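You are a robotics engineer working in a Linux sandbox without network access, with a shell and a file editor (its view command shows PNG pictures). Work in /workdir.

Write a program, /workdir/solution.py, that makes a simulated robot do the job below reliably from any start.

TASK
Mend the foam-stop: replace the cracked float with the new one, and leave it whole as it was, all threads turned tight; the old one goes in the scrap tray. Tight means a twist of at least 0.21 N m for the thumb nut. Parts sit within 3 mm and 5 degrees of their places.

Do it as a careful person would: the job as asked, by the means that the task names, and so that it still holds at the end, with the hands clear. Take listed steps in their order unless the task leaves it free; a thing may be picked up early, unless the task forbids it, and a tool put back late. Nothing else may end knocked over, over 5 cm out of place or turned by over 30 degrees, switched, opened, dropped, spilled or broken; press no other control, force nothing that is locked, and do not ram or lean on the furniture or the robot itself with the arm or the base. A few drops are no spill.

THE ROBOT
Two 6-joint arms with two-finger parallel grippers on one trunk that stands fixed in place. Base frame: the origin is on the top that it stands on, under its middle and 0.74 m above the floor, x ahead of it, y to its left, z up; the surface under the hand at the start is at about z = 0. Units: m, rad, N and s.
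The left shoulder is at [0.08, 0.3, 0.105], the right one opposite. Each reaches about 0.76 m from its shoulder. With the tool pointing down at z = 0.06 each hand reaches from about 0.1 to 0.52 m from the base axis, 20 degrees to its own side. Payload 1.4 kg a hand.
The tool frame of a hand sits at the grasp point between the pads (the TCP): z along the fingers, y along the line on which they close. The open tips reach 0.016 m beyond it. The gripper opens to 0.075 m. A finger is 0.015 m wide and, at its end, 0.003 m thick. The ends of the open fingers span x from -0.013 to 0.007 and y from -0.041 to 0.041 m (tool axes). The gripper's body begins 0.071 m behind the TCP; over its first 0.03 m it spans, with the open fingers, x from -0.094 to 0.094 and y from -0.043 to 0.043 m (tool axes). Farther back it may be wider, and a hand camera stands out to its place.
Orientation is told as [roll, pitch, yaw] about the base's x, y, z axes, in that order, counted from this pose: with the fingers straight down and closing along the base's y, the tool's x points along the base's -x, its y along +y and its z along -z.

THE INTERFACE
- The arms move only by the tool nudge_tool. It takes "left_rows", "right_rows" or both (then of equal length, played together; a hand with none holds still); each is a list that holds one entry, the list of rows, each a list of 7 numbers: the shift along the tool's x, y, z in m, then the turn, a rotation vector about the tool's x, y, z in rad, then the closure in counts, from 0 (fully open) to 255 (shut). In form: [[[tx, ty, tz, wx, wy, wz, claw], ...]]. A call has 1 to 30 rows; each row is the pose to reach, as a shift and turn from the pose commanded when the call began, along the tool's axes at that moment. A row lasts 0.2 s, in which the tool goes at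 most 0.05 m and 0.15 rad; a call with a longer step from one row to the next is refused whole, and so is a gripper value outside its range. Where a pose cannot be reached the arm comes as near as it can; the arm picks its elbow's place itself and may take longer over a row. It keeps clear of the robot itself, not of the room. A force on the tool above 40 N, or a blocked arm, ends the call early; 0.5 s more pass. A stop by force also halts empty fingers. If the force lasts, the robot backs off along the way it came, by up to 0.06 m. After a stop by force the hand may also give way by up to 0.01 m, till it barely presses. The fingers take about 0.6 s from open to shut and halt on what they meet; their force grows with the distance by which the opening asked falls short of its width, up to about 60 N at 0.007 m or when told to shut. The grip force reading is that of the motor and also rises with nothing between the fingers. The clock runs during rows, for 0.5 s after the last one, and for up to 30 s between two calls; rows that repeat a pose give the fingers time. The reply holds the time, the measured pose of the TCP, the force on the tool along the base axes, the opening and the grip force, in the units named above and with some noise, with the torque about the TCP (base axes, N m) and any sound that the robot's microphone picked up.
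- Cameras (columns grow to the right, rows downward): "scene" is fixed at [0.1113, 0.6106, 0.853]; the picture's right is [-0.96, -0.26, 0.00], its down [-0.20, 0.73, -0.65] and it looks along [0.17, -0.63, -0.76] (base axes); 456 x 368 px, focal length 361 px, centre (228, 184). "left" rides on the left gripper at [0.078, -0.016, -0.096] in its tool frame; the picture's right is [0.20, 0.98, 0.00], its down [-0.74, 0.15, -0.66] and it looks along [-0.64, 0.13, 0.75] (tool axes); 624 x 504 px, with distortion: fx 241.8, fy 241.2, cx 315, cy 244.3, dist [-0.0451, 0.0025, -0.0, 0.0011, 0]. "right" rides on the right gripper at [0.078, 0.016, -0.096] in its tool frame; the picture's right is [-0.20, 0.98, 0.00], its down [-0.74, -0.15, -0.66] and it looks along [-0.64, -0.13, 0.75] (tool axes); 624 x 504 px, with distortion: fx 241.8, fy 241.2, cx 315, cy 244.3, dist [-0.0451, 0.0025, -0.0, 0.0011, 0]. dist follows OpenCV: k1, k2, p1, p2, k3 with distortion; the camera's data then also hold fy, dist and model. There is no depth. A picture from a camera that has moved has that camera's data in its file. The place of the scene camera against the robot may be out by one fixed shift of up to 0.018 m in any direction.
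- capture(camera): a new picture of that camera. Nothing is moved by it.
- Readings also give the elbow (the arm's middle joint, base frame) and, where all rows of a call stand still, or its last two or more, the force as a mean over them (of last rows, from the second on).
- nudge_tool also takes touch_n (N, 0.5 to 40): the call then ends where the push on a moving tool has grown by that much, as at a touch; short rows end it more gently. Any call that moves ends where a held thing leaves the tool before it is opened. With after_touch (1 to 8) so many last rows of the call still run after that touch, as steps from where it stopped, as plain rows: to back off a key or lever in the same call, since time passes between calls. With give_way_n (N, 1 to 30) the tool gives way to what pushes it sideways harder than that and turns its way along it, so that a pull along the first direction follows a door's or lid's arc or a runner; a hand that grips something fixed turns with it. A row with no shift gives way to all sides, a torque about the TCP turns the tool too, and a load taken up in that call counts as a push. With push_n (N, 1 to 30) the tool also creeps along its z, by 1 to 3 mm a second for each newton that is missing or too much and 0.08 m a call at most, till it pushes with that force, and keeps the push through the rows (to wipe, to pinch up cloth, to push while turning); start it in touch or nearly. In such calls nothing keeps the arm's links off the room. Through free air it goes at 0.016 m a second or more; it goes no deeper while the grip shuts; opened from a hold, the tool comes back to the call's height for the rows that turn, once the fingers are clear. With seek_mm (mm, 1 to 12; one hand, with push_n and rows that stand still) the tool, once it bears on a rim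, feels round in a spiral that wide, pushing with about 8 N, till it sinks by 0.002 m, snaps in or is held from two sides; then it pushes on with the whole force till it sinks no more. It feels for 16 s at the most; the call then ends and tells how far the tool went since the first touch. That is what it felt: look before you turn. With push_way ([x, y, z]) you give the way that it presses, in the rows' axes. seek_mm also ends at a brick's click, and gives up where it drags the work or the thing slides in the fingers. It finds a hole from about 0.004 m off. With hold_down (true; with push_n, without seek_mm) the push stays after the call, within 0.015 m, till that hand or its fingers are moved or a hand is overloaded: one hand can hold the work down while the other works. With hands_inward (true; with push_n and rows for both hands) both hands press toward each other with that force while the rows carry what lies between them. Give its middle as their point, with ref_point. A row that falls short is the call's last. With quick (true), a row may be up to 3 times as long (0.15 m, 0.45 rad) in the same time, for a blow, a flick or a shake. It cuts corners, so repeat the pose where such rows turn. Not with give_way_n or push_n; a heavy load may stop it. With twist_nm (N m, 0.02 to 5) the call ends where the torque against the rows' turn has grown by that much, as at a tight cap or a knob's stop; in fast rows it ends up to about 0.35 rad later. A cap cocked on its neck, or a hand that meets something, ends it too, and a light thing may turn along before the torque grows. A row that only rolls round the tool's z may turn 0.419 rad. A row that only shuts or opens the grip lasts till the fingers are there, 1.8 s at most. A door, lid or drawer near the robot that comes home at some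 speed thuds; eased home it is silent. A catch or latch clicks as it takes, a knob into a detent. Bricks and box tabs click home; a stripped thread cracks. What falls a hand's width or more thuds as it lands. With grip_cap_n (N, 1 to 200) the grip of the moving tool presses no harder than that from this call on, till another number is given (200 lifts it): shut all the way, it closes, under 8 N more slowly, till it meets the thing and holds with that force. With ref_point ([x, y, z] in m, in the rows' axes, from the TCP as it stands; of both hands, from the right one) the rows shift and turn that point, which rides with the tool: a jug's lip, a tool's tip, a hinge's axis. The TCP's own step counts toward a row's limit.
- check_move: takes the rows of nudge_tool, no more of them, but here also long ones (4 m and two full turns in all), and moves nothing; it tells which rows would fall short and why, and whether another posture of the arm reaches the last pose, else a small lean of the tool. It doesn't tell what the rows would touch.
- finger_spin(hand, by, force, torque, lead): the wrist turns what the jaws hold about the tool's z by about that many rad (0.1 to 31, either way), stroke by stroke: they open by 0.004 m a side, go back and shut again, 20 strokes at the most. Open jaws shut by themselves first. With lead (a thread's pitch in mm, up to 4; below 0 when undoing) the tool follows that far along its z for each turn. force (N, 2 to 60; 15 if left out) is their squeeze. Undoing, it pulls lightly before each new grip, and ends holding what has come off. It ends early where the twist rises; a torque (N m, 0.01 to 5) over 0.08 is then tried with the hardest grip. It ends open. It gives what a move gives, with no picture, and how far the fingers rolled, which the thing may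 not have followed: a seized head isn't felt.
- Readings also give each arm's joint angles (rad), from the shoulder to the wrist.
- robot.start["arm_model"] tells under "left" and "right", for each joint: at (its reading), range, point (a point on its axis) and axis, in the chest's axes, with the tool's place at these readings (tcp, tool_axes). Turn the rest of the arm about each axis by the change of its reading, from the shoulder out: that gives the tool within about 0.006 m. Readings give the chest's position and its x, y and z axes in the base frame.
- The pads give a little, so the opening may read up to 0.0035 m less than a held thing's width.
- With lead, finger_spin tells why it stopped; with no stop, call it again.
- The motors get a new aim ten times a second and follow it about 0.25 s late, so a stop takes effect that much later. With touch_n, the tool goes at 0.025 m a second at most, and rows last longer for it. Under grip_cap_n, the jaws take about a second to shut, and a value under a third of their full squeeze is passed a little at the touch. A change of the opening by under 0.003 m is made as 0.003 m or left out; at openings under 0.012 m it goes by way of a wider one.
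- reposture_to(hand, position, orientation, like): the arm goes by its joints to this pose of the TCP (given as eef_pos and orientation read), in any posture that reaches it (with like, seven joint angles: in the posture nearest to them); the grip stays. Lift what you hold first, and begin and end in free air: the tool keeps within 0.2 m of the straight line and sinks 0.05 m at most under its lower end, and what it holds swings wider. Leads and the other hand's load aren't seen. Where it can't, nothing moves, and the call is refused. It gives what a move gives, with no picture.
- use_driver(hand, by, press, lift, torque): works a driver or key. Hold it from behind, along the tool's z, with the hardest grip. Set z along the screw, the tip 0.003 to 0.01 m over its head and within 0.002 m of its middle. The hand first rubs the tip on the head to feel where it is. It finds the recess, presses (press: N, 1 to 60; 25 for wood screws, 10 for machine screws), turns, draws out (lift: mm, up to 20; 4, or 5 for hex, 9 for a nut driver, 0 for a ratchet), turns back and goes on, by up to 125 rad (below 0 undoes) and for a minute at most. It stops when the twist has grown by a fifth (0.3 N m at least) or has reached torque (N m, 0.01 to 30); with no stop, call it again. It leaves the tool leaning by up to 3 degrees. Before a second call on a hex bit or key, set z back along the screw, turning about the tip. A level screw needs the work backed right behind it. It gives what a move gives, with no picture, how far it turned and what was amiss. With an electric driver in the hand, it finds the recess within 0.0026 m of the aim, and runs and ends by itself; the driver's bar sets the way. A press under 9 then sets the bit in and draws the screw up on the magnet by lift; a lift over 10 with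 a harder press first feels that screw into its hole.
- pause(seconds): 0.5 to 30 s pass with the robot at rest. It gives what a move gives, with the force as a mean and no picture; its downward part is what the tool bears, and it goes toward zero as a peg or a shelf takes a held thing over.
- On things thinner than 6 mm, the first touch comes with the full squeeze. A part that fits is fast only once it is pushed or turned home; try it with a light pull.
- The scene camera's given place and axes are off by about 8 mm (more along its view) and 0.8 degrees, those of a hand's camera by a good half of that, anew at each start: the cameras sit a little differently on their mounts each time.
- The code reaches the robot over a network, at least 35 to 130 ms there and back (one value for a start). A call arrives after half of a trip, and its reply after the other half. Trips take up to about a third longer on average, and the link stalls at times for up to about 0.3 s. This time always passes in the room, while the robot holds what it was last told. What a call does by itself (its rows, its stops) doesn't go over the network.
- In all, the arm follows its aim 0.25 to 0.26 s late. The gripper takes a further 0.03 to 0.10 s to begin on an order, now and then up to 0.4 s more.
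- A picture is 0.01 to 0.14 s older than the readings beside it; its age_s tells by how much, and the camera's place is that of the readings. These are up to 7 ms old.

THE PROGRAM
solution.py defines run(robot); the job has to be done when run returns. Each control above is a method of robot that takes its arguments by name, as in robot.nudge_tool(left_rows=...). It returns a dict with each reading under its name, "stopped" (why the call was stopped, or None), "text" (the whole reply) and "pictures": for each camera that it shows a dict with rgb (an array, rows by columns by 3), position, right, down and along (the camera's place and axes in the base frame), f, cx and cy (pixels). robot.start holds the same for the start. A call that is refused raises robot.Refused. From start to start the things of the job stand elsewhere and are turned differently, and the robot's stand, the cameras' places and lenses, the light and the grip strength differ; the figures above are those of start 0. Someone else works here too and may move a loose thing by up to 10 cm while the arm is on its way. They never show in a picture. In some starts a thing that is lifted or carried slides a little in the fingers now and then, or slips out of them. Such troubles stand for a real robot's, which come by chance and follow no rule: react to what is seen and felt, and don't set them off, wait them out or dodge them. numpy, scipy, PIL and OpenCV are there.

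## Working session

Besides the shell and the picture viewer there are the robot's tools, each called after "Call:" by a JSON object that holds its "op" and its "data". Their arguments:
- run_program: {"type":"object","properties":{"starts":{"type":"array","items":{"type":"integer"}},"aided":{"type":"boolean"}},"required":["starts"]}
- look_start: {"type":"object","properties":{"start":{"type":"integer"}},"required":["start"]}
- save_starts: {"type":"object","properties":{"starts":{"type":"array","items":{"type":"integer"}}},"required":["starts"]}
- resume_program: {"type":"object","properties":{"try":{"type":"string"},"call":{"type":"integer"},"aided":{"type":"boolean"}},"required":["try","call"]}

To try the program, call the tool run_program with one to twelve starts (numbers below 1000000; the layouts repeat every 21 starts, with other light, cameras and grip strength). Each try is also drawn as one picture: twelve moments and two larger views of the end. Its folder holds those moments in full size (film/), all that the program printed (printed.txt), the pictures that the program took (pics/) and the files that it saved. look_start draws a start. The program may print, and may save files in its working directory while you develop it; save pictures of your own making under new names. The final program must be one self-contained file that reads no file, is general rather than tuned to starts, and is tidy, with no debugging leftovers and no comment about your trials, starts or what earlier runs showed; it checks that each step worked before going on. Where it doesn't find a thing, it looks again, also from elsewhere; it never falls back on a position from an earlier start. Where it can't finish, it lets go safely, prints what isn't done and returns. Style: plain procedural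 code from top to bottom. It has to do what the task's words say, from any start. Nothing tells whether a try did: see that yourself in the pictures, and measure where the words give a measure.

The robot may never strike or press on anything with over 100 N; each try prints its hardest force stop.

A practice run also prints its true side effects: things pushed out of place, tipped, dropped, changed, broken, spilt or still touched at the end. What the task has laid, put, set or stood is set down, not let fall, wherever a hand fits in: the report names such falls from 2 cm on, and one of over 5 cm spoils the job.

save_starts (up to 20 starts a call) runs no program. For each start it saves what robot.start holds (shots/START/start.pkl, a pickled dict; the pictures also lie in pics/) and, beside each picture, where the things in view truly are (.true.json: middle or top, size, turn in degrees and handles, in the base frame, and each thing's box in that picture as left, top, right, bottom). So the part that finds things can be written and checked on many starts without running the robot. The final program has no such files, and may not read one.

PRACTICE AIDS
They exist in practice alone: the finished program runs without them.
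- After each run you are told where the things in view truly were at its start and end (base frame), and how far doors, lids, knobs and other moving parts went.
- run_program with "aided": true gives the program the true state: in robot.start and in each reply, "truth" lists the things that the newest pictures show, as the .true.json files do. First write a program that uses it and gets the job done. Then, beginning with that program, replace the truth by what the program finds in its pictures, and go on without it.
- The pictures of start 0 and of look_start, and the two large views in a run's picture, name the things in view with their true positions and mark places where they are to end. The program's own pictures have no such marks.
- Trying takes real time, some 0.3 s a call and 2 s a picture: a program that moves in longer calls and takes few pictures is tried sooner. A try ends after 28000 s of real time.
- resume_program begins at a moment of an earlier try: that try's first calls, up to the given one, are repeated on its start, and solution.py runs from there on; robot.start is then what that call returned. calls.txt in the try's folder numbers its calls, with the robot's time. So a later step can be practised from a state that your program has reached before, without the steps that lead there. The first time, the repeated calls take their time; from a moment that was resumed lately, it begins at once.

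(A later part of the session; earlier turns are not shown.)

```bash
cd /workdir/dev; cat p5_job.py
```

```text
from p4_parts import *
# ---- cut

CARRY = ROD_TOP + 0.012
NUT_SEAT = 0.148
THREAD_TURNS = 6.4
STROKE = 1.9
LEAST_TWIST = 0.21
WANTED_TWIST = 0.36

# Views that calibrate an arm on the foam-stop: height, tilt, distance back, turn and roll of the hand.
VIEWS = {"right": [(0.21, 22, 0.05, 0, 0), (0.15, 30, 0.08, 0, 0), (0.14, 8, 0.07, 0, -30), (0.2, 15, 0.03, 0, 40),
                   (0.195, 10, 0, 0, -40), (0.195, 10, 0, 0, 0)],
         "left": [(0.19, 15, 0.15, 0, 0), (0.15, 30, 0.11, 0, 25), (0.15, 30, 0.11, 0, -25)]}

# Points all over the hand and its camera, in the tool's frame.
HAND = np.concatenate([box(np.linspace(x0, x1, 2 + (x1 - x0) // 20), np.linspace(-y, y, 2 + y // 10), [z])
                       for z, x0, x1, y in [(16, -9, 6, 36), (-8, -14, 7, 41), (-40, -19, 13, 55), (-70, -25, 20, 70),
                                            (-70, -94, 94, 45), (-100, -94, 100, 45), (-125, 50, 100, 45)]])


class Lost(Exception):
    """The part in hand has left the fingers."""


def check_held(job, hand):
    if job.held[hand] and abs(job.reply[hand + "_opening"] - job.held[hand][0].width) > 0.005:
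        state(job, hand, "LOST"); extra(job)
        raise Lost


def leaned(job, hand, T):
    """The pose, leaned away from the arm's foot as far as the wrist needs to reach it."""
    across = np.cross(T[:3, 3] - foot_of(job, hand), UP)
    for lean in np.arange(0, 40, 2) * DEG:
        L = frame(T[:3, 3], rot(unit(across) * lean) @ T[:3, :3])
        if reachable(job, hand, frame(0.001 * UP) @ L):
            return L
    return T


def go(job, hand, goal, **options):
    """Moves through free air and makes sure that the hand got there with what it holds."""
    goal = leaned(job, hand, goal)
    for _ in range(3):
        stopped = move(job, hand, goal, **options)
        if stopped:
            state(job, hand, "STOPPED")
        check_held(job, hand)
        if np.linalg.norm(gap(tool(job, hand), goal)[:3]) < 0.012:
            return
        state(job, hand, "SHORT of %s" % (goal[:3, 3] * 1000))
    raise GiveUp("the %s hand can't get to where it has to go" % hand)


def feel(job, hand, goal, near=0.003):
    """Goes up or down gently till the hand is near the goal or is held back; returns the height still to go."""
    for _ in range(5):
        before = tool(job, hand)[2, 3]
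        move(job, hand, goal, pace=0.005, touch_n=6)
        state(job, hand, "feel %.1f" % (goal[2, 3] * 1000))
        check_held(job, hand)
        now = tool(job, hand)[2, 3]
        if abs(goal[2, 3] - now) < near or abs(now - before) < 0.003:
            break
    return abs(goal[2, 3] - now)


def raised(T, z):
    return frame([0, 0, z - T[2, 3]]) @ T


def polar(job, hand, heading, reach, z=0.0):
    return foot_of(job, hand) + [reach * np.cos(heading), reach * np.sin(heading), z]


def rise(job, hand, z=0.2):
    """Lifts the hand straight up, above everything on the table."""
    T = tool(job, hand)
    if T[2, 3] < z - 0.015:
        tilt = np.arccos(-T[2, 2])
        if T[2, 3] < 0.1:
            go(job, hand, raised(T, 0.14), pace=0.02)
        go(job, hand, facing(job, hand, [T[0, 3], T[1, 3], z], max(tilt, 12 * DEG)), pace=0.02)


def lookout(job, hand, heading, reach=0.2):
    rise(job, hand)
    go(job, hand, facing(job, hand, polar(job, hand, heading, reach, 0.21), 16 * DEG))
    return look(job, hand)


def upright(job, hand, p, turn=0.0):
    """Pose of an upright part at p, with its x along the hand's heading."""
    return frame(p, rot([0, 0, heading_to(job, hand, p) + turn]))


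def grip_pose(job, hand, part, p, turn=0.0):
    """Tool pose that takes a part which stands at p."""
    return facing(job, hand, p + part.grip * UP, part.tilt, turn=turn) @ frame(-PAD)


def carrying(job, hand, p):
    """Tool pose that holds the part upright at p."""
    return upright(job, hand, p) @ inv(job.held[hand][1])


def held_at(job, hand):
    return (tool(job, hand) @ job.held[hand][1])[:3, 3]


def grasp(job, hand, part, pose):
    """Shuts the fingers on a part that has this pose; tells whether they hold it."""
    opening = set_claw(job, hand, 255, grip_cap_n=25)
    state(job, hand, "shut on " + part.name)
    if abs(opening - part.width) > 0.004:
        set_claw(job, hand, 0)
        return False
    G = inv(tool(job, hand)) @ pose
    G[1, 3] = 0
    job.held[hand] = (part, G)
    return True


def release(job, hand):
    part, job.held[hand] = job.held[hand][0], None
    set_claw(job, hand, claw_for(part.width + 0.018))


def find_unit(job):
    """Looks round for the foam-stop with the right hand's camera."""
    for heading, reach in [(25, 0.19), (50, 0.19), (0, 0.19), (35, 0.15), (-30, 0.19), (30, 0.25), (-60, 0.19)]:
        view = lookout(job, "right", heading * DEG, reach)
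        sight_fingers(job, view)
        T = guess_unit(job, view)
        if T is not None:
            U = view["camera"] @ T
            job.unit = frame([U[0, 3], U[1, 3], 0], rot([0, 0, np.arctan2(U[1, 0], U[0, 0])]))
            if sight(job, view, "unit", WHOLE, start=T):
                return
    raise GiveUp("the foam-stop wasn't found")


def learn_arm(job, hand):
    """Looks at the foam-stop from several sides to learn where this hand truly is."""
    good = 0
    for z, tilt, back, turn, roll in VIEWS[hand] * 2:
        p = unit_pose(job)[:3, 3] + z * UP
        go(job, hand, facing(job, hand, p, tilt * DEG, back, 0, turn * DEG, roll * DEG))
        view = look(job, hand)
        sight_fingers(job, view)
        good += see_unit(job, view) is not None
        if good == len(VIEWS[hand]):
            break
    y = job.fix[SLOT[hand]]
    log(hand, 'unit', unit_pose(job)[:3, 3] * 1000, 'dq', y[:6] / DEG, 'cam', y[6:9] * 1000, y[9:12] / DEG)
    if good < 3:
        raise GiveUp("the %s hand's camera can't make out the foam-stop" % hand)


def find_part(job, part, views=()):
    """Finds a part on the table, in the given pictures or else by looking round."""
    first = 0.0 if part.at is None else heading_to(job, "right", part.at) / DEG
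    places = [(first, 0.2), (-40, 0.2), (55, 0.2), (10, 0.15), (-75, 0.17), (-25, 0.15), (20, 0.3), (-25, 0.3)]
    for view in list(views) + places:
        if not isinstance(view, dict):
            view = lookout(job, "right", view[0] * DEG, view[1])
        p = spot_part(job, view, part)
        if p is not None:
            part.at = p
            log("  found", part.name, p * 1000); tr(job, part)
            return
    raise GiveUp("the %s wasn't found standing on the table" % part.name)


def clearance(job, T, part):
    """How far the hand at pose T stays from the foam-stop and from the other parts on the table."""
    U, P = unit_pose(job), place(T, HAND)
    posts = [(U[:3, 3], 0.032, 0.168)] + [(place(U, [0, y, 0]), 0.02, 0.032) for y in (-0.045, 0.045)]
    posts += [(o.at, o.radius, o.height) for o in job.parts if o is not part and o.at is not None]
    return min(np.maximum(np.linalg.norm(P[:, :2] - p[:2], axis=1) - r, P[:, 2] - top).min() for p, r, top in posts)


def can_reach(job, hand, poses):
    read, q, rows = read_pose(job.reply, hand), None, []
    for T in poses:
        T, q, _ = as_read(job, hand, T, q)
        rows.append([*map(float, gap(read, T)), job.claw[hand]])
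    return not job.robot.check_move(**{hand + "_rows": [rows]}).get(hand + " hand would fall short")


def choose_turn(job, hand, part):
    """The side from which the hand can take a part off the table with the most room."""
    def cost(turn):
        return abs(turn) + 150 * max(0.0, 0.025 - clearance(job, grip_pose(job, hand, part, part.at, turn), part))
    inward = unit(foot_of(job, hand) - part.at) * 0.008 - 0.002 * UP
    for turn in sorted(np.arange(-70, 71, 10) * DEG, key=cost):
        G = grip_pose(job, hand, part, part.at, turn)
        if clearance(job, G, part) > 0 and can_reach(job, hand, [raised(G, 0.15), frame(inward) @ G]):
            log("  turn", turn / DEG, "clear", clearance(job, G, part))
            return turn
    raise GiveUp("the %s stands where the hand can't take it" % part.name)


def pick_up(job, part):
    """Takes a part from the table with the right hand and lifts it above the rod's tip."""
    hand = "right"
    for _ in range(6):
        rise(job, hand)
        turn = choose_turn(job, hand, part)
        G = grip_pose(job, hand, part, part.at, turn)
        claw = claw_for(part.width + 0.032)
        go(job, hand, raised(grip_pose(job, hand, part, part.at), 0.195), claw=claw)
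        if turn:
            go(job, hand, raised(G, 0.15))
        go(job, hand, frame(0.04 * UP) @ G)
        view = look(job, hand)
        p = fit_standing(view, part, part.at, 0.006, 16)
        log(part.name, "seen at", None if p is None else p * 1000); tr(job, part)
        if p is None:
            find_part(job, part, [view])
            continue
        part.at = p
        G = grip_pose(job, hand, part, p, turn)
        settle(job, hand, frame(0.025 * UP) @ G, within=0.003, tries=2)
        feel(job, hand, G)
        settle(job, hand, G, within=0.0015, tries=2, touch_n=6)
        if not grasp(job, hand, part, upright(job, hand, p, turn)):
            continue
        part.at = None
        job.last_seen = p
        if turn:
            go(job, hand, raised(tool(job, hand), 0.15), pace=0.02)
        go(job, hand, carrying(job, hand, p + CARRY * UP), pace=0.02)
        return
    raise GiveUp("the %s couldn't be picked up" % part.name)


def take_off(job, hand, part):
    """Takes a part on the foam-stop and lifts it clear of the rod; tells whether it came off."""
    U = unit_pose(job)
    if np.linalg.norm(tool(job, hand)[:2, 3] - U[:2, 3]) > 0.01:
        rise(job, hand)
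        z, back = (0.195, 0.0) if hand == "right" else (0.12, 0.06)
        go(job, hand, facing(job, hand, U[:3, 3] + z * UP, part.tilt, back), claw=claw_for(part.width + 0.028))
        seen = see_unit(job, look(job, hand))
        U = unit_pose(job) if seen is None else seen
    p = place(U, part.seat * UP)
    G = grip_pose(job, hand, part, p)
    move(job, hand, G, pace=0.012)
    settle(job, hand, G, within=0.001, tries=3)
    if not grasp(job, hand, part, upright(job, hand, p)):
        return False
    if feel(job, hand, carrying(job, hand, place(U, CARRY * UP)), 0.005) > 0.009:
        feel(job, hand, G)
        release(job, hand)
        return False
    part.mounted = False
    tr(job, part)
    return True


def free_spots(job, part):
    """Places on the right arm's outer side that keep the other parts and the way to them free."""
    taken = [o.at for o in job.parts if o.at is not None]
    if part.height > 0.05:
        taken += [p + 0.1 * unit(foot_of(job, "right") - p) for p in taken]
    for reach in (0.235, 0.3):
        for heading in np.arange(0, -95, -3) * DEG:
            p = polar(job, "right", heading, reach)
            room = clearance(job, grip_pose(job, "right", part, p), part)
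            if room > 0.015 and all(np.linalg.norm(p - o) > 0.1 for o in taken):
                yield p


def set_down(job, hand, p):
    """Lowers the held part onto the surface at p and lets go."""
    go(job, hand, carrying(job, hand, p + 0.012 * UP), pace=0.015)
    if feel(job, hand, carrying(job, hand, p - 0.004 * UP), 0.0055) > 0.012:
        raise GiveUp("something is in the way under the %s" % job.held[hand][0].name)
    p = np.r_[held_at(job, hand)[:2], p[2]]
    release(job, hand)
    return p


def put_aside(job, part):
    """Sets the part in the right hand on a bare place of the table."""
    hand, blocked = "right", []
    for p in free_spots(job, part):
        if any(np.linalg.norm(p - b) < 0.05 for b in blocked):
            continue
        go(job, hand, carrying(job, hand, p + CARRY * UP))
        go(job, hand, carrying(job, hand, p + 0.065 * UP))
        view = look(job, hand)
        see_held(job, hand, view)
        if is_bare(job, view, p, 0.045):
            part.at = set_down(job, hand, p)
            go(job, hand, frame(0.045 * UP) @ tool(job, hand), pace=0.015)
            view = look(job, hand)
            p = fit_standing(view, part, part.at, 0.004, 10)
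            tr(job, part)
            if p is None:
                find_part(job, part, [view])
            else:
                part.at = p
            return
        blocked.append(p)
        go(job, hand, carrying(job, hand, p + CARRY * UP))
    raise GiveUp("there is no free place for the %s" % part.name)


def is_seated(job, view, part, z):
    """Whether the picture shows the part on the foam-stop with its underside at height z."""
    U = see_unit(job, view)
    U = unit_pose(job) if U is None else U
    fit = fit_pose(view, part.shapes, inv(view["camera"]) @ U @ frame(z * UP), [7e-4, 7e-4, 0.005, 0.015, 0.015, 1e-4], 8)
    dbg(view, fit, "seated " + part.name)
    off = (inv(U) @ view["camera"] @ fit["T"])[:3, 3] - z * UP
    log("     seated", part.name, off * 1000); tr(job, part)
    return fit["share"] > 0.45 and fit["count"] >= 20 and np.linalg.norm(off) < 0.003


def thread_on(job, part):
    """Lowers the part in the right hand over the rod onto its seat and lets go."""
    hand = "right"
    mouth = 0.05 if part.name == "chamber" else ROD_TOP
    go(job, hand, carrying(job, hand, place(unit_pose(job), CARRY * UP)))
    for miss in [(0, 0), (0, 0), (1.5, 0), (-1.5, 0), (0, 1.5), (0, -1.5), (3, 0), (-3, 0)]:
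        go(job, hand, carrying(job, hand, place(unit_pose(job), max(mouth + 0.009, 0.1) * UP)), pace=0.012)
        view = look(job, hand)
        U = see_unit(job, view)
        see_held(job, hand, view)
        tr(job, part)
        U = unit_pose(job) if U is None else U
        U = frame(upright(job, hand, U[:3, 3])[:3, :3] @ [*miss, 0] / 1000) @ U
        for z in ([0.012] if mouth < 0.1 else []) + [0.005, 0.002, -0.002]:
            move(job, hand, carrying(job, hand, place(U, (mouth + z) * UP)), pace=0.005, touch_n=6)
            check_held(job, hand)
            log("     off", (held_at(job, hand) - place(U, (mouth + z) * UP)) * 1000, job.reply["stopped"])
        slack = 0.012 if part.name == "new float" else 0.0062
        if feel(job, hand, carrying(job, hand, place(U, (part.seat - 0.002) * UP)), 0.0035) < slack:
            release(job, hand)
            part.mounted = True
            return
    raise GiveUp("the %s doesn't go onto the foam-stop" % part.name)


def look_at_unit(job, part):
    """A picture of the foam-stop from where this part shows well."""
    rise(job, "right")
    p = unit_pose(job)[:3, 3] + 0.195 * UP
    go(job, "right", facing(job, "right", p, 20 * DEG, 0.03))
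    return look(job, "right")


def nut_pose(job):
    """Tool pose round the nut's head, as upright as the arm allows."""
    p = unit_pose(job)[:3, 3] + 0.162 * UP
    for tilt in np.arange(0, 10, 0.5) * DEG:
        G = facing(job, "right", p, tilt) @ frame(-PAD)
        if reachable(job, "right", frame(0.001 * UP) @ G):
            return G
    raise GiveUp("the hand can't stand upright over the thumb nut")


def rolled(job, G):
    return gap(G, tool(job, "right"))[5]


def roll_rows(by, claw, sink=0.0):
    n = max(1, int(np.ceil(abs(by) / 0.41)))
    return [[0, 0, sink * k / n, 0, 0, by * k / n, claw] for k in range(n + 1)]


def regrip(job, G, roll, force):
    """Opens round the nut, rolls the wrist back to this angle and grips again."""
    send(job, "right", roll_rows(roll - rolled(job, G), claw_for(0.044)))
    if np.linalg.norm(gap(G, tool(job, "right"))[:3]) > 0.0015:
        settle(job, "right", G @ frame(R=rot([0, 0, rolled(job, G)])), within=0.0012, tries=2)
    if abs(set_claw(job, "right", 255, grip_cap_n=force) - job.parts[0].width) > 0.004:
        raise GiveUp("the thumb nut isn't between the fingers")


def stroke(job, G, way, force, **options):
    """Turns the nut as far as the wrist goes, 1 to do it up and -1 to undo it; returns the turns made."""
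    regrip(job, G, -way * STROKE, force)
    before = rolled(job, G)
    send(job, "right", roll_rows(way * STROKE - before, 255, way * 0.0006)[1:], **options)
    state(job, "right", "stroke %.2f..%.2f" % (before, rolled(job, G)))
    return abs(rolled(job, G) - before) / (2 * np.pi)


def twist(job):
    return -np.dot(job.reply["right_moment"], tool(job, "right")[:3, 2])


def remove_nut(job):
    """Undoes the thumb nut till it lifts off."""
    nut, G, turns = job.parts[0], nut_pose(job), 0.0
    for extra_turns in (0, 1, 2, 4, 6):
        settle(job, "right", G, pace=0.012, claw=claw_for(0.044))
        while turns < THREAD_TURNS + extra_turns:
            turns += max(0.1, stroke(job, G, -1, 60 if extra_turns or not turns else 25))
        send(job, "right", roll_rows(-rolled(job, G), claw_for(0.044)))
        if take_off(job, "right", nut):
            return
    raise GiveUp("the thumb nut doesn't come off")


def tighten_nut(job):
    """Runs the thumb nut down and tightens it; returns the twist that was felt."""
    G, turns, idle, most = nut_pose(job), 0.0, [0.04], 0.0
    settle(job, "right", G, pace=0.012)
    while turns < 2 * THREAD_TURNS:
        turns += max(0.1, stroke(job, G, 1, 20, twist_nm=0.12))
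        if not job.reply["stopped"] and (len(idle) < 4 or twist(job) < np.median(idle) + 0.12):
            idle.append(twist(job))
            continue
        regrip(job, G, -0.8, 200)
        for _ in range(16):
            send(job, "right", [[0, 0, 0, 0, 0, 0.08, 255]] * 3)
            felt = twist(job) - max(0.0, np.median(idle))
            log("     twist %.2f at %.2f" % (felt, rolled(job, G))); tr(job, job.parts[0])
            most = max(most, felt)
            if felt > WANTED_TWIST or felt < most - 0.15:
                break
        if most > LEAST_TWIST + 0.07:
            break
    set_claw(job, "right", claw_for(0.05))
    move(job, "right", G)
    return most


def scrap(job, part):
    """Sets the part in the left hand into the scrap tray."""
    hand = "left"
    for heading, reach in [(0, 0.26), (-25, 0.26), (25, 0.26), (0, 0.34), (50, 0.26), (0, 0.18), (-45, 0.2)] * 2:
        p = spot_tray(job, lookout(job, hand, heading * DEG, reach))
        if p is None:
            continue
        go(job, hand, carrying(job, hand, p + 0.09 * UP + 0.05 * unit(foot_of(job, hand) - p)))
        p = spot_tray(job, look(job, hand))
        log("  tray", p); truth(job, "scrap tray")
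        if p is not None:
            go(job, hand, carrying(job, hand, p + 0.05 * UP))
            p = set_down(job, hand, p + 0.004 * UP)
            view = lookout(job, hand, heading_to(job, hand, p), reach_of(job, hand, p) - 0.06)
            seen = fit_standing(view, part, p, 0.006, 10)
            log("  in tray", seen); tr(job, part)
            return
    raise GiveUp("the scrap tray wasn't found")


def run(robot):
    job = new_job(robot)
    nut, cover, chamber, old, new = job.parts
    try:
        find_unit(job)
        learn_arm(job, "right")
        find_part(job, new, job.views[::-1])
        rise(job, "right")
        go(job, "right", facing(job, "right", unit_pose(job)[:3, 3] + 0.195 * UP, 10 * DEG))
        keep(job, "found")
        remove_nut(job)
        put_aside(job, nut)
        for part in (cover, chamber):
            if not take_off(job, "right", part):
                raise GiveUp("the %s doesn't come off" % part.name)
            put_aside(job, part)
        rise(job, "right")
        rise(job, "left")
        go(job, "left", facing(job, "left", polar(job, "left", 0, 0.27, 0.2), 20 * DEG))
        learn_arm(job, "left")
        if not take_off(job, "left", old):
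            raise GiveUp("the old float doesn't come off")
        scrap(job, old)
        keep(job, "apart")
        for part in (new, chamber, cover, nut):
            pick_up(job, part)
            thread_on(job, part)
            if part is not nut and not is_seated(job, look_at_unit(job, part), part, part.seat):
                log("NOT SEATED")
        log("TWIST", tighten_nut(job))
        log("NUT SEATED", is_seated(job, look_at_unit(job, nut), nut, NUT_SEAT))
        lookout(job, "right", -30 * DEG)
        print("done")
    except (GiveUp, Lost, robot.Refused) as why:
        print("not done:", repr(why))
        extra(job)
        keep(job, "failed")
        for i in range(2):
            job.reply = robot.pause(seconds=1)
            extra(job)
            for c in ("scene", "right", "left"):
                r = robot.capture(camera=c)
                log(c, [(t["name"], t["centre"], t["tilt"]) for t in r.get("truth", []) if "centre" in t])
```

```bash
cd /workdir; ls; ls tries 2>/dev/null | tail -40; cat dev/k4.py; cat dev/e6.py; cat dev/e7.py; cat dev/mont.py dev/crop.py
```

```text
dev
pics
runs
shots
solution.py
start0
import pickle,glob,sys,re,os
sys.path.insert(0,'/workdir')
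import solution as S
from solution import *
F={'1':(295,-102),'5':(295,-102),'16':(245,-152)}
def correction(stance, fix):
    turns = fix[:6].copy()
    turns[1:4] += (USUAL_SAG + fix[12:15]) * stance[2]
    return frame(fix[15:18] - stance[3] @ fix[:6]) @ bend(stance, turns)
S.correction=correction
for d1,df in [(0.7,0.002),(0.4,0.002),(0.4,0.003)]:
  E=[];E2=[];Y=[]
  for d in sorted(glob.glob('/workdir/runs/01[23]_start*')):
    n=d.split('start')[1]
    f=d+'/apart.pkl' if os.path.exists(d+'/apart.pkl') else d+'/found.pkl'
    job=SimpleNamespace(**pickle.load(open(f,'rb')))
    job.reply=pickle.load(open('/workdir/shots/%s/start.pkl'%n,'rb'))
    lever={}
    for h in SLOT:
        T,P,A=chain(job.model[h],job.chest,joints(job,h)); lever[h]=np.cross(A,T[:3,3]-P).T
        dd=job.doubt[SLOT[h]]; dd[:3]=np.array([d1,d1,d1*1.2])*DEG; dd[15:18]=df
    for s in job.sightings: s[0]['stance']=tuple(s[0]['stance'][:3])+(lever[s[0]['hand']],)
    true=np.r_[F.get(n,(295,-152)),0]/1000
    allS=job.sightings
    for use,out in ((['right'],E),(['right','left'],E2)):
        job.sightings=[s for s in allS if s[0]['hand'] in use]
        for k in range(3):
            for s in job.sightings: s[0]['known']=False
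            calibrate(job)
        U=unit_pose(job); yaw=np.arctan2(U[1,0],U[0,0]); yaw-=round(yaw/(np.pi/2))*np.pi/2
        chi=[ (lambda m:m@s[3]@m)(gap(predict(job,s[0],s[1],job.fix),s[2])) for s in job.sightings]
        out.append(np.r_[(U[:2,3]-true[:2])*1000,yaw/DEG,np.mean(chi)])
    if d1==0.7: print(n,E[-1],E2[-1],job.fix[SLOT['right']][:6]/DEG,job.fix[SLOT['left']][:6]/DEG,job.fix[SLOT['left']][15:]*1000)
  print(d1,df,np.mean(E,0),np.std(E,0),np.mean(E2,0),np.std(E2,0))

def nt(job):
    log("      ", [(t["name"][:8], t["centre"], t["yaw"], t["tilt"]) for t in job.reply.get("truth", []) if t["name"] in ("thumb nut", "chamber cover") and "centre" in t])

def run(robot):
    job = new_job(robot)
    nut, cover, chamber, old, new = job.parts
    find_unit(job)
    learn_arm(job, "right")
    find_part(job, new, job.views[::-1])
    rise(job, "right")
    go(job, "right", facing(job, "right", unit_pose(job)[:3, 3] + 0.195 * UP, 10 * DEG))
    G, turns = nut_pose(job), 0.0
    settle(job, "right", G, pace=0.012, claw=claw_for(0.044))
    while turns < THREAD_TURNS:
        turns += max(0.1, stroke(job, G, -1, 60 if not turns else 25)); nt(job)
    send(job, "right", roll_rows(-rolled(job, G), claw_for(0.044))); nt(job)
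    keep(job, "turned")
    look(job, "right")
    U = unit_pose(job); p = place(U, nut.seat * UP); hand = "right"
    G = grip_pose(job, hand, nut, p)
    move(job, hand, G, pace=0.012); nt(job)
    settle(job, hand, G, within=0.001, tries=3); nt(job)
    look(job, "right")
    grasp(job, hand, nut, upright(job, hand, p)); nt(job)
    look(job, "right")
    for k in range(3):
        move(job, hand, carrying(job, hand, place(U, CARRY * UP)), pace=0.005, touch_n=6 + 3 * k); state(job, hand, "pull"); nt(job); extra(job)
        look(job, "right")

def nt(job):
    log("      ", [(t["name"][:8], t["centre"], t["yaw"], t["tilt"]) for t in job.reply.get("truth", []) if t["name"] in ("thumb nut",) and "centre" in t])

def run(robot):
    job = restore(robot, "/workdir/runs/013_start2/found.pkl")
    log([t for t in robot.start.get("truth", [])][:8])
    nut = job.parts[0]; hand = "right"
    job.claw[hand] = 255
    look(job, hand); state(job, hand, "start"); nt(job)
    for k in range(2):
        send(job, hand, [[0, 0, -0.003 * j, 0, 0, 0, 255] for j in range(1, 4)], touch_n=6 + 4 * k); state(job, hand, "pull"); nt(job)
    set_claw(job, hand, claw_for(0.055)); nt(job)
    G = nut_pose(job)
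    settle(job, hand, G); nt(job); look(job, hand)
    regrip(job, G, 1.0, 25); nt(job)
    for k in range(14):
        send(job, hand, [[0, 0, 0, 0, 0, -0.2, 255]] * 2); state(job, hand, "turn"); nt(job)
    send(job, hand, [[0, 0, -0.003 * j, 0, 0, 0, 255] for j in range(1, 4)], touch_n=6); state(job, hand, "pull"); nt(job)
import sys,glob
from PIL import Image,ImageDraw
# usage: mont.py out cols scale files...
out,cols,sc=sys.argv[1],int(sys.argv[2]),float(sys.argv[3]); fs=sys.argv[4:]
ims=[Image.open(f).convert('RGB') for f in fs]
w=int(max(i.size[0] for i in ims)*sc); h=int(max(i.size[1] for i in ims)*sc)
W=Image.new('RGB',(w*cols,h*((len(ims)+cols-1)//cols)))
for k,(f,im) in enumerate(zip(fs,ims)):
    im=im.resize((int(im.size[0]*sc),int(im.size[1]*sc)),Image.LANCZOS); ImageDraw.Draw(im).text((3,3),f.split('/')[-1],fill=(0,255,0)); W.paste(im,((k%cols)*w,(k//cols)*h))
W.save(out)
import sys
from PIL import Image
# usage: crop.py out scale file:x0,y0,x1,y1 ...   (turned upright)
out,sc=sys.argv[1],float(sys.argv[2]); ims=[]
for a in sys.argv[3:]:
    f,b=a.split(':'); b=[int(v) for v in b.split(',')]
    im=Image.open(f).convert('RGB').crop(b); im=im.resize((int(im.size[0]*sc),int(im.size[1]*sc)),Image.BICUBIC)
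    if 'scene' not in f and 'film' not in f: im=im.rotate(180)
    ims.append(im)
W=Image.new('RGB',(sum(i.size[0] for i in ims),max(i.size[1] for i in ims))); x=0
for i in ims: W.paste(i,(x,0)); x+=i.size[0]
W.save(out)
```

View /workdir/start0/pics/000_scene.png

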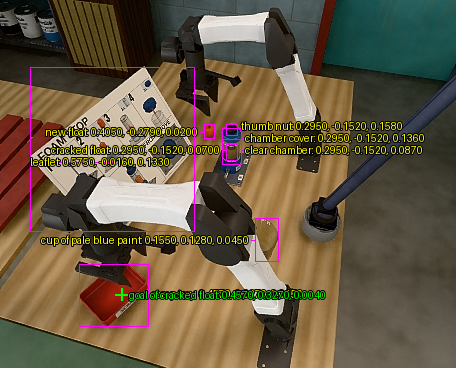

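```bash
cd /workdir/runs; ls; for s in 5 6 8 13 15; do echo "== $s"; grep -n -B7 -A6 "LOST" 013_start$s/log.txt | cut -c1-330; done
```

```text
002_start0
003_start0
003_start1
003_start10
004_start0
005_start0
006_start0
007_start0
008_start0
009_start0
010_start0
011_start1
011_start3
012_start1
012_start3
013_start11
013_start12
013_start13
013_start15
013_start16
013_start2
013_start4
013_start5
013_start6
013_start7
013_start8
013_start9
014_start11
014_start2
015_start2
== 5
108-  turn 0.0 clear 0.04718212861751182
109-  fit 42 chamber [(1.0, 66)]
110-chamber seen at [ 163.01 -513.05   -0.39]
111-     TRUE clear chamber [0.174, -0.512, 0.045] yaw 169.0 tilt 0
112-t=295 feel 79.1 right [ 161.86 -509.51   79.04] tilt 25.3 y_z -0.1 open 0.075 grip 0.0 F [0.2, -0.6, -0.2] M [0.02, -0.01, 0.0] None
113-t=299 shut on chamber right [ 163.22 -512.33   80.03] tilt 25.2 y_z -0.1 open 0.0521 grip 21.5 F [1.4, 1.2, -0.1] M [0.01, -0.01, 0.01] None
114-t=300 STOPPED right [ 164.26 -512.06  164.84] tilt 25.5 y_z -0.1 open 0.0403 grip 0.1 F [0.1, 0.0, -0.4] M [0.0, -0.01, 0.02] stopped in row 5 (right hand): the held thing left the tool; the commanded pose is now the measured one
115:t=300 LOST right [ 164.26 -512.06  164.84] tilt 25.5 y_z -0.1 open 0.0403 grip 0.1 F [0.1, 0.0, -0.4] M [0.0, -0.01, 0.02] stopped in row 5 (right hand): the held thing left the tool; the commanded pose is now the measured one
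116-     TEXT ['stopped in row 5 (right hand): the held thing left the tool; the commanded pose is now the measured one']
117-     TEXT ['stopped in row 5 (right hand): the held thing left the tool; the commanded pose is now the measured one']
118-KEPT failed t 300.1
119-     TEXT []
120-scene [('new float', [0.296, -0.102, 0.07], 0), ('clear chamber', [0.173, -0.511, 0.045], 0), ('chamber cover', [0.256, -0.442, 0.012], 0), ('thumb nut', [0.299, -0.34, 0.01], 0), ('cracked float', [0.433, 0.335, 0.024], 0), ('scrap tray', [0.431, 0.332, 0.015], 0), ('cup of pale blue paint', [0.155, 0.178, 0.045], 0)]
121-right [('new float', [0.296, -0.102, 0.07], 0), ('clear chamber', [0.173, -0.511, 0.045], 0), ('chamber cover', [0.256, -0.442, 0.012], 0), ('thumb nut', [0.299, -0.34, 0.01], 0), ('cracked float', [0.433, 0.335, 0.024], 0), ('scrap tray', [0.431, 0.332, 0.015], 0), ('cup of pale blue paint', [0.155, 0.178, 0.045], 0)]
== 6
120-  turn 0.0 clear 0.037405820469822354
121-  fit 45 cover [(0.96, 114)]
122-cover seen at [ 270.47 -402.86    0.98]
123-     TRUE chamber cover [0.263, -0.404, 0.012] yaw -151.0 tilt 0
124-t=296 feel 22.3 right [ 269.4  -400.6    22.23] tilt 15.1 y_z -0.0 open 0.0746 grip 0.1 F [0.2, -1.2, 0.8] M [0.04, -0.02, 0.02] None
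125-t=298 shut on cover right [ 268.8  -401.44   21.62] tilt 15.0 y_z -0.1 open 0.0552 grip 23.8 F [0.6, 0.0, 0.3] M [0.01, 0.01, 0.0] None
126-t=300 STOPPED right [ 268.31 -402.68  132.18] tilt 14.7 y_z -0.2 open 0.0356 grip 0.0 F [0.1, -0.6, 0.2] M [0.01, -0.04, -0.01] stopped in row 6 (right hand): the held thing left the tool; the commanded pose is now the measured one
127:t=300 LOST right [ 268.31 -402.68  132.18] tilt 14.7 y_z -0.2 open 0.0356 grip 0.0 F [0.1, -0.6, 0.2] M [0.01, -0.04, -0.01] stopped in row 6 (right hand): the held thing left the tool; the commanded pose is now the measured one
128-     TEXT ['stopped in row 6 (right hand): the held thing left the tool; the commanded pose is now the measured one']
129-     TEXT ['stopped in row 6 (right hand): the held thing left the tool; the commanded pose is now the measured one']
130-KEPT failed t 300.4
131-     TEXT []
132-scene [('new float', [0.295, -0.151, 0.07], 0), ('clear chamber', [0.296, -0.152, 0.087], 0), ('chamber cover', [0.236, -0.443, 0.012], 0), ('thumb nut', [0.288, -0.297, 0.01], 0), ('cracked float', [0.429, 0.324, 0.024], 0), ('scrap tray', [0.425, 0.316, 0.015], 0), ('cup of pale blue paint', [0.155, 0.128, 0.045], 0), ('le
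133-right [('new float', [0.295, -0.151, 0.07], 0), ('clear chamber', [0.296, -0.152, 0.087], 0), ('chamber cover', [0.236, -0.443, 0.012], 0), ('thumb nut', [0.288, -0.297, 0.01], 0), ('cracked float', [0.429, 0.324, 0.024], 0), ('scrap tray', [0.425, 0.316, 0.015], 0), ('cup of pale blue paint', [0.155, 0.128, 0.045], 0), ('le
== 8
101-  turn 0.0 clear 0.046138532011705854
102-  fit 40 chamber [(1.0, 66)]
103-chamber seen at [  57.7  -536.43   -0.5 ]
104-     TRUE clear chamber [0.063, -0.537, 0.045] yaw 146.0 tilt 0
105-t=267 feel 79.0 right [  57.01 -534.49   81.35] tilt 25.4 y_z -0.1 open 0.0751 grip 0.0 F [0.3, -0.5, 0.8] M [0.01, 0.0, 0.0] None
106-t=270 shut on chamber right [  57.44 -534.37   77.8 ] tilt 24.8 y_z -0.0 open 0.0517 grip 25.8 F [-0.1, 0.5, -0.8] M [0.0, 0.03, 0.0] None
107-t=272 STOPPED right [  58.67 -532.07  150.58] tilt 24.9 y_z -0.2 open 0.0313 grip 0.0 F [0.4, -1.1, -0.1] M [0.02, 0.04, 0.01] stopped in row 4 (right hand): the held thing left the tool; the commanded pose is now the measured one
108:t=272 LOST right [  58.67 -532.07  150.58] tilt 24.9 y_z -0.2 open 0.0313 grip 0.0 F [0.4, -1.1, -0.1] M [0.02, 0.04, 0.01] stopped in row 4 (right hand): the held thing left the tool; the commanded pose is now the measured one
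109-     TEXT ['stopped in row 4 (right hand): the held thing left the tool; the commanded pose is now the measured one']
110-     TEXT ['stopped in row 4 (right hand): the held thing left the tool; the commanded pose is now the measured one']
111-KEPT failed t 271.7
112-     TEXT []
113-scene [('new float', [0.296, -0.151, 0.07], 0), ('clear chamber', [0.063, -0.535, 0.045], 0), ('chamber cover', [0.168, -0.513, 0.012], 0), ('thumb nut', [0.252, -0.442, 0.01], 0), ('cracked float', [0.418, 0.244, 0.024], 0), ('scrap tray', [0.417, 0.241, 0.015], 0), ('cup of pale blue paint', [0.155, 0.128, 0.045], 0), ('le
114-right [('new float', [0.296, -0.151, 0.07], 0), ('clear chamber', [0.063, -0.535, 0.045], 0), ('chamber cover', [0.168, -0.513, 0.012], 0), ('thumb nut', [0.252, -0.442, 0.01], 0), ('cracked float', [0.418, 0.244, 0.024], 0), ('scrap tray', [0.417, 0.241, 0.015], 0), ('cup of pale blue paint', [0.155, 0.128, 0.045], 0), ('le
== 13
49-  fit 21 cover [(0.89, 107)]
50-     TRUE chamber cover [0.274, -0.402, 0.012] yaw -149.0 tilt 0
51-  fit 22 unit [(0.83, 137)]
52-t=155 shut on chamber right [ 292.39 -156.49  120.96] tilt 25.0 y_z -0.0 open 0.0517 grip 21.6 F [-0.3, 1.0, 0.4] M [0.01, -0.03, 0.0] None
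53-t=161 feel 253.0 right [ 291.74 -156.53  250.86] tilt 24.7 y_z -0.0 open 0.0517 grip 21.8 F [-0.1, 0.4, -1.2] M [0.0, 0.01, 0.0] None
54-     TRUE clear chamber [0.293, -0.152, 0.217] yaw -90.0 tilt 0
55-t=163 STOPPED right [ 296.61 -382.82  254.23] tilt 25.1 y_z 0.2 open 0.0398 grip 0.1 F [-0.5, 0.5, -0.3] M [0.04, 0.03, -0.03] stopped in row 9 (right hand): the held thing left the tool; the commanded pose is now the measured one
56:t=163 LOST right [ 296.61 -382.82  254.23] tilt 25.1 y_z 0.2 open 0.0398 grip 0.1 F [-0.5, 0.5, -0.3] M [0.04, 0.03, -0.03] stopped in row 9 (right hand): the held thing left the tool; the commanded pose is now the measured one
57-     TEXT ['heard: thud', 'stopped in row 9 (right hand): the held thing left the tool; the commanded pose is now the measured one']
58-     TEXT ['heard: thud', 'stopped in row 9 (right hand): the held thing left the tool; the commanded pose is now the measured one']
59-KEPT failed t 163.4
60-     TEXT []
61-scene [('new float', [0.19, -0.186, 0.02], 0), ('clear chamber', [0.49, -0.624, 0.027], 90), ('thumb nut', [0.3, -0.297, 0.01], 0), ('cracked float', [0.295, -0.152, 0.07], 0), ('scrap tray', [0.353, 0.297, 0.015], 0), ('leaflet', [0.491, -0.242, 0.133], 0), ('cup of pale blue paint', [0.155, 0.128, 0.045], 0)]
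62-right [('new float', [0.19, -0.186, 0.02], 0), ('clear chamber', [0.496, -0.629, 0.027], 90), ('chamber cover', [0.271, -0.406, 0.012], 0), ('thumb nut', [0.3, -0.297, 0.01], 0), ('cracked float', [0.295, -0.152, 0.07], 0), ('scrap tray', [0.353, 0.297, 0.015], 0), ('leaflet', [0.491, -0.242, 0.133], 0), ('cup of pale blue pa
== 15
32-t=108 shut on thumb nut right [ 300.3  -161.2   174.59] tilt 9.1 y_z 0.1 open 0.031 grip 22.4 F [-0.7, 0.0, 0.0] M [0.02, -0.04, 0.03] None
33-t=110 feel 194.6 right [ 300.7  -162.17  193.86] tilt 9.1 y_z 0.1 open 0.031 grip 22.3 F [-1.8, -0.1, -0.5] M [0.0, 0.0, -0.01] None
34-     TRUE thumb nut [0.295, -0.152, 0.183] yaw 124.0 tilt 0
35-  fit 17 held thumb nut [(0.92, 48)]
36-     in hand shift [-0.92  0.23  0.85 -0.08  0.79 -0.  ]
37-     bare [ 294.9 -300.1    0. ] 290 0.04827586206896552 [-0.43  0.18]
38-t=119 STOPPED right [ 223.43 -464.7    84.75] tilt 9.9 y_z 0.5 open 0.0087 grip 0.0 F [2.0, -0.2, 1.0] M [-0.04, 0.01, 0.0] stopped in row 4 (right hand): the held thing left the tool; the commanded pose is now the measured one
39:t=119 LOST right [ 223.43 -464.7    84.75] tilt 9.9 y_z 0.5 open 0.0087 grip 0.0 F [2.0, -0.2, 1.0] M [-0.04, 0.01, 0.0] stopped in row 4 (right hand): the held thing left the tool; the commanded pose is now the measured one
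40-     TEXT ['stopped in row 4 (right hand): the held thing left the tool; the commanded pose is now the measured one']
41-     TEXT ['stopped in row 4 (right hand): the held thing left the tool; the commanded pose is now the measured one']
42-KEPT failed t 118.7
43-     TEXT []
44-scene [('new float', [0.331, -0.439, 0.02], 0), ('clear chamber', [0.295, -0.152, 0.087], 0), ('chamber cover', [0.295, -0.152, 0.137], 0), ('thumb nut', [0.282, -0.5, 0.01], 180), ('cracked float', [0.295, -0.152, 0.07], 0), ('scrap tray', [0.461, 0.326, 0.015], 0), ('cup of pale blue paint', [0.155, 0.128, 0.045], 0), ('lea
45-right [('new float', [0.331, -0.439, 0.02], 0), ('clear chamber', [0.295, -0.152, 0.087], 0), ('chamber cover', [0.295, -0.152, 0.137], 0), ('thumb nut', [0.282, -0.5, 0.01], 180), ('cracked float', [0.295, -0.152, 0.07], 0), ('scrap tray', [0.461, 0.326, 0.015], 0), ('cup of pale blue paint', [0.155, 0.128, 0.045], 0), ('lea
```

```bash
cd /workdir/runs; ls 013_start4 | tr '\n' ' '; ls 013_start4/pics | tail -12 | tr '\n' ' '; tail -62 013_start4/log.txt | cut -c1-200; python3 - <<'E'
import json,glob
for d in sorted(glob.glob('/workdir/shots/*'),key=lambda s:int(s.split('/')[-1])):
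    T={}
    for f in glob.glob(d+'/pics/*.true.json'):
        j=json.load(open(f)); j=j if isinstance(j,list) else j.get('things',j)
        for t in j:
            if 'centre' in t: T[t['name']]=t
    import numpy as np
    nf=T.get('new float',{}).get('centre',[0,0,0]); v=np.array(nf[:2])-[0.06,-0.3]
    print(d.split('/')[-1], T.get('thumb nut',{}).get('centre'), 'new',nf[:2], 'r %.3f h %.0f'%(np.linalg.norm(v),np.degrees(np.arctan2(v[1],v[0]))), 'leaf',T.get('leaflet',{}).get('centre'),T.get('leaflet',{}).get('yaw'),'tray',T.get('scrap tray',{}).get('centre'))
E
```

```text
apart.pkl calls.txt d001_tool.jpg d002_guess_unit.jpg d003_tool.jpg d004_guess_unit.jpg d005_unit.jpg d006_tool.jpg d007_unit.jpg d008_tool.jpg d009_unit.jpg d010_tool.jpg d011_unit.jpg d012_tool.jpg d013_unit.jpg d014_tool.jpg d015_unit.jpg d016_tool.jpg d017_unit.jpg d018_new_float.jpg d019_held_thumb_nut.jpg d020_thumb_nut.jpg d021_unit.jpg d022_held_cover.jpg d023_cover.jpg d024_unit.jpg d025_held_chamber.jpg d026_chamber.jpg d027_tool.jpg d028_unit.jpg d029_tool.jpg d030_unit.jpg d031_tool.jpg d032_unit.jpg d033_unit.jpg d034_tray.jpg d035_tray.jpg d036_old_float.jpg d037_new_float.jpg d038_unit.jpg d039_held_new_float.jpg d040_unit.jpg d041_seated_new_float.jpg d042_chamber.jpg d043_unit.jpg d044_held_chamber.jpg d045_unit.jpg d046_seated_chamber.jpg d047_cover.jpg d048_unit.jpg d049_held_cover.jpg d050_unit.jpg d051_seated_cover.jpg d052_thumb_nut.jpg d053_unit.jpg d054_held_thumb_nut.jpg d055_unit.jpg d056_held_thumb_nut.jpg d057_unit.jpg d058_held_thumb_nut.jpg d059_unit.jpg d060_held_thumb_nut.jpg d061_unit.jpg d062_seated_thumb_nut.jpg film film.png found.pkl log.txt pics printed.txt solution.py 241_right.json 241_right.png 248_right.json 248_right.png 254_right.json 254_right.png 260_right.json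 260_right.png 333_right.json 333_right.png 335_right.json 335_right.png t=310 feel 168.7 right [ 290.86 -161.38  181.22] tilt 11.4 y_z -0.0 open 0.0307 grip 21.5 F [0.1, 0.2, 0.2] M [0.0, 0.03, 0.02] stopped in row 3 (right hand): the force on the tool changed by as much 
  fit 55 unit [(0.85, 252)]
  fit 56 held thumb nut [(0.63, 33)]
     in hand shift [-0.68  0.25  0.08 -0.11  0.55 -0.  ]
     TRUE thumb nut [0.297, -0.151, 0.178] yaw 136.0 tilt 1
     off [-0.67  0.93 -0.07] None
     off [ 0.25 -0.31  0.42] None
     off [ 0.25 -0.4   4.01] None
t=314 feel 168.7 right [ 290.8  -162.97  182.06] tilt 11.3 y_z 0.1 open 0.0307 grip 21.5 F [-1.3, 0.2, -0.5] M [0.01, -0.01, -0.01] stopped in row 3 (right hand): the force on the tool changed by as m
  fit 57 unit [(0.85, 255)]
  fit 58 held thumb nut [(0.64, 34)]
     in hand shift [-0.4   0.18  0.63 -0.07  0.34 -0.  ]
     TRUE thumb nut [0.298, -0.151, 0.175] yaw 135.0 tilt 1
     off [-0.41  0.41  1.16] None
     off [0.84 0.49 1.13] None
     off [0.94 0.21 4.83] None
t=319 feel 167.9 right [ 293.49 -160.54  181.52] tilt 12.0 y_z 0.2 open 0.0307 grip 21.3 F [0.2, 0.1, -0.2] M [-0.01, 0.0, -0.01] stopped in row 3 (right hand): the force on the tool changed by as muc
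  fit 59 unit [(0.85, 259)]
  fit 60 held thumb nut [(0.62, 33)]
     in hand shift [-0.5  -0.02 -0.07  0.02  0.57 -0.  ]
     TRUE thumb nut [0.299, -0.151, 0.177] yaw 136.0 tilt 1
     off [ 0.02 -0.33 -0.34] None
     off [-0.43  0.13  1.  ] None
     off [-2.06  0.29  0.01] None
t=324 feel 168.1 right [ 289.66 -162.08  173.05] tilt 10.5 y_z 0.4 open 0.0307 grip 20.5 F [1.0, 0.3, 1.6] M [0.0, 0.11, -0.03] stopped in row 2 (right hand): the force on the tool changed by as much 
t=325 feel 168.1 right [ 289.66 -161.89  172.87] tilt 10.5 y_z 0.4 open 0.0306 grip 20.9 F [0.1, 0.0, 1.0] M [0.12, 0.03, 0.02] stopped in row 2 (right hand): the force on the tool changed by as much 
t=336 stroke -1.90..1.90 right [ 291.78 -160.82  164.49] tilt 0.1 y_z 0.1 open 0.0311 grip 17.5 F [2.1, 0.1, 1.8] M [-0.06, 0.18, 0.03] None
t=344 stroke -1.90..1.90 right [ 291.74 -161.26  164.59] tilt 0.0 y_z 0.0 open 0.0305 grip 17.1 F [1.2, -0.4, 1.0] M [-0.01, -0.1, 0.1] None
t=352 stroke -1.90..1.90 right [ 291.77 -160.79  164.59] tilt 0.1 y_z 0.1 open 0.0309 grip 16.7 F [-1.3, 0.3, 0.3] M [0.05, -0.15, 0.05] None
t=362 stroke -1.90..1.89 right [ 291.73 -160.21  165.15] tilt 0.2 y_z 0.0 open 0.0312 grip 17.3 F [0.4, -1.2, -0.5] M [-0.1, 0.12, 0.07] None
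t=371 stroke -1.89..1.89 right [ 292.13 -161.7   164.81] tilt 0.3 y_z 0.1 open 0.0314 grip 16.3 F [0.3, 0.6, -1.3] M [0.01, -0.19, 0.04] None
t=379 stroke -1.89..1.89 right [ 291.72 -160.31  164.58] tilt 0.3 y_z 0.3 open 0.0309 grip 16.0 F [-0.2, -1.8, 4.4] M [-0.05, 0.01, 0.06] None
t=387 stroke -1.89..1.89 right [ 291.92 -160.33  163.99] tilt 0.4 y_z 0.3 open 0.0306 grip 17.8 F [-0.7, 0.0, 0.8] M [-0.05, -0.06, 0.05] None
t=397 stroke -1.89..1.89 right [ 291.82 -160.72  166.27] tilt 0.6 y_z -0.3 open 0.031 grip 15.7 F [-1.0, 0.8, 0.0] M [0.06, -0.22, 0.07] None
t=404 stroke -1.89..1.89 right [ 292.27 -160.9   165.87] tilt 0.2 y_z -0.2 open 0.0314 grip 17.0 F [3.0, 0.6, 2.6] M [-0.11, 0.16, 0.03] None
t=414 stroke -1.89..1.87 right [ 292.2  -160.94  164.44] tilt 0.4 y_z 0.2 open 0.0314 grip 16.2 F [-0.1, 0.1, -0.1] M [0.02, 0.17, -0.03] stopped in row 10 (right hand): the torque grew by the amount 
     twist 0.02 at -0.74
     TRUE thumb nut [0.295, -0.152, 0.158] yaw 130.0 tilt 0
     twist 0.03 at -0.67
     TRUE thumb nut [0.295, -0.152, 0.158] yaw 126.0 tilt 0
     twist 0.06 at -0.60
     TRUE thumb nut [0.295, -0.152, 0.158] yaw 122.0 tilt 0
     twist 0.04 at -0.52
     TRUE thumb nut [0.295, -0.152, 0.158] yaw 117.0 tilt 0
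     twist 0.08 at -0.45
     TRUE thumb nut [0.295, -0.152, 0.158] yaw 113.0 tilt 0
     twist 0.25 at -0.37
     TRUE thumb nut [0.295, -0.152, 0.158] yaw 108.0 tilt 0
     twist 0.19 at -0.29
     TRUE thumb nut [0.295, -0.152, 0.158] yaw 104.0 tilt 0
     twist 0.25 at -0.23
     TRUE thumb nut [0.295, -0.152, 0.158] yaw 101.0 tilt 0
     twist 0.27 at -0.15
     TRUE thumb nut [0.295, -0.152, 0.158] yaw 96.0 tilt 0
     twist 0.39 at -0.08
     TRUE thumb nut [0.295, -0.152, 0.158] yaw 92.0 tilt 0
TWIST 0.3900944289995071
  fit 61 unit [(0.86, 254)]
  fit 62 seated thumb nut [(0.47, 31)]
     seated thumb nut [-0.1  -0.07 -1.51]
     TRUE thumb nut [0.295, -0.152, 0.158] yaw 92.0 tilt 0
NUT SEATED True
0 [0.295, -0.152, 0.158] new [0.405, -0.279] r 0.346 h 3 leaf [0.575, -0.016, 0.133] -103.0 tray [0.457, 0.327, 0.015]
1 [0.295, -0.102, 0.158] new [0.24, -0.324] r 0.182 h -8 leaf [0.533, -0.103, 0.133] -88.0 tray [0.379, 0.266, 0.015]
2 [0.295, -0.152, 0.158] new [0.363, -0.302] r 0.303 h -0 leaf [0.534, -0.163, 0.133] -83.0 tray [0.365, 0.315, 0.015]
3 [0.295, -0.152, 0.158] new [0.208, -0.21] r 0.173 h 31 leaf [0.546, -0.156, 0.133] -78.0 tray [0.437, 0.336, 0.015]
4 [0.295, -0.152, 0.158] new [0.3, -0.364] r 0.248 h -15 leaf [0.489, -0.011, 0.133] -84.0 tray [0.354, 0.353, 0.015]
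5 [0.295, -0.102, 0.158] new [0.282, -0.24] r 0.230 h 15 leaf [0.573, -0.162, 0.133] -82.0 tray [0.431, 0.332, 0.015]
6 [0.295, -0.152, 0.158] new [0.31, -0.034] r 0.365 h 47 leaf [0.558, -0.14, 0.133] -100.0 tray [0.425, 0.316, 0.015]
7 [0.295, -0.152, 0.158] new [0.163, -0.421] r 0.159 h -50 leaf [0.561, -0.25, 0.133] -74.0 tray [0.427, 0.248, 0.015]
8 [0.295, -0.152, 0.158] new [0.234, -0.341] r 0.179 h -13 leaf [0.498, -0.121, 0.133] -75.0 tray [0.417, 0.241, 0.015]
9 [0.295, -0.152, 0.158] new [0.219, -0.28] r 0.160 h 7 leaf [0.564, -0.004, 0.133] -90.0 tray [0.338, 0.245, 0.015]
10 [0.245, -0.152, 0.158] new [0.307, -0.311] r 0.247 h -3 leaf [0.53, -0.052, 0.133] -94.0 tray [0.36, 0.306, 0.015]
11 [0.295, -0.152, 0.158] new [0.259, -0.266] r 0.202 h 10 leaf [0.614, -0.012, 0.133] -92.0 tray [0.385, 0.231, 0.015]
12 [0.295, -0.152, 0.158] new [0.183, -0.192] r 0.164 h 41 leaf [0.54, -0.194, 0.133] -94.0 tray [0.366, 0.28, 0.015]
13 [0.295, -0.152, 0.158] new [0.19, -0.186] r 0.173 h 41 leaf [0.491, -0.242, 0.133] -101.0 tray [0.353, 0.297, 0.015]
14 [0.295, -0.102, 0.158] new [0.35, -0.215] r 0.302 h 16 leaf [0.612, -0.028, 0.133] -90.0 tray [0.36, 0.342, 0.015]
15 [0.295, -0.152, 0.158] new [0.331, -0.439] r 0.305 h -27 leaf [0.544, -0.193, 0.133] -77.0 tray [0.461, 0.326, 0.015]
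16 [0.245, -0.152, 0.158] new [0.189, -0.253] r 0.137 h 20 leaf [0.426, -0.248, 0.133] -93.0 tray [0.423, 0.302, 0.015]
17 [0.245, -0.152, 0.158] new [0.15, -0.16] r 0.166 h 57 leaf [0.448, -0.109, 0.133] -89.0 tray [0.394, 0.315, 0.015]
18 [0.245, -0.152, 0.158] new [0.283, -0.309] r 0.223 h -2 leaf [0.542, -0.001, 0.133] -92.0 tray [0.326, 0.231, 0.015]
19 [0.295, -0.152, 0.158] new [0.379, -0.423] r 0.342 h -21 leaf [0.539, -0.023, 0.133] -79.0 tray [0.489, 0.312, 0.015]
```

```bash
cd /workdir/runs/013_start4; python3 ../../dev/crop.py /tmp/a.png 5 pics/241_right.png:190,200,380,380 ; python3 - <<'E'
from PIL import Image
import numpy as np
a=np.array(Image.open('/tmp/a.png')).astype(float)
b=(255*(a/255)**0.5).astype(np.uint8)
d=Image.open('d054_held_thumb_nut.jpg').crop((380,400,760,760)).resize((950,900),Image.BICUBIC).rotate(180)
Image.fromarray(np.hstack([b,np.array(d)])).save('/tmp/a.png')
E
```

```text
(no output)
```

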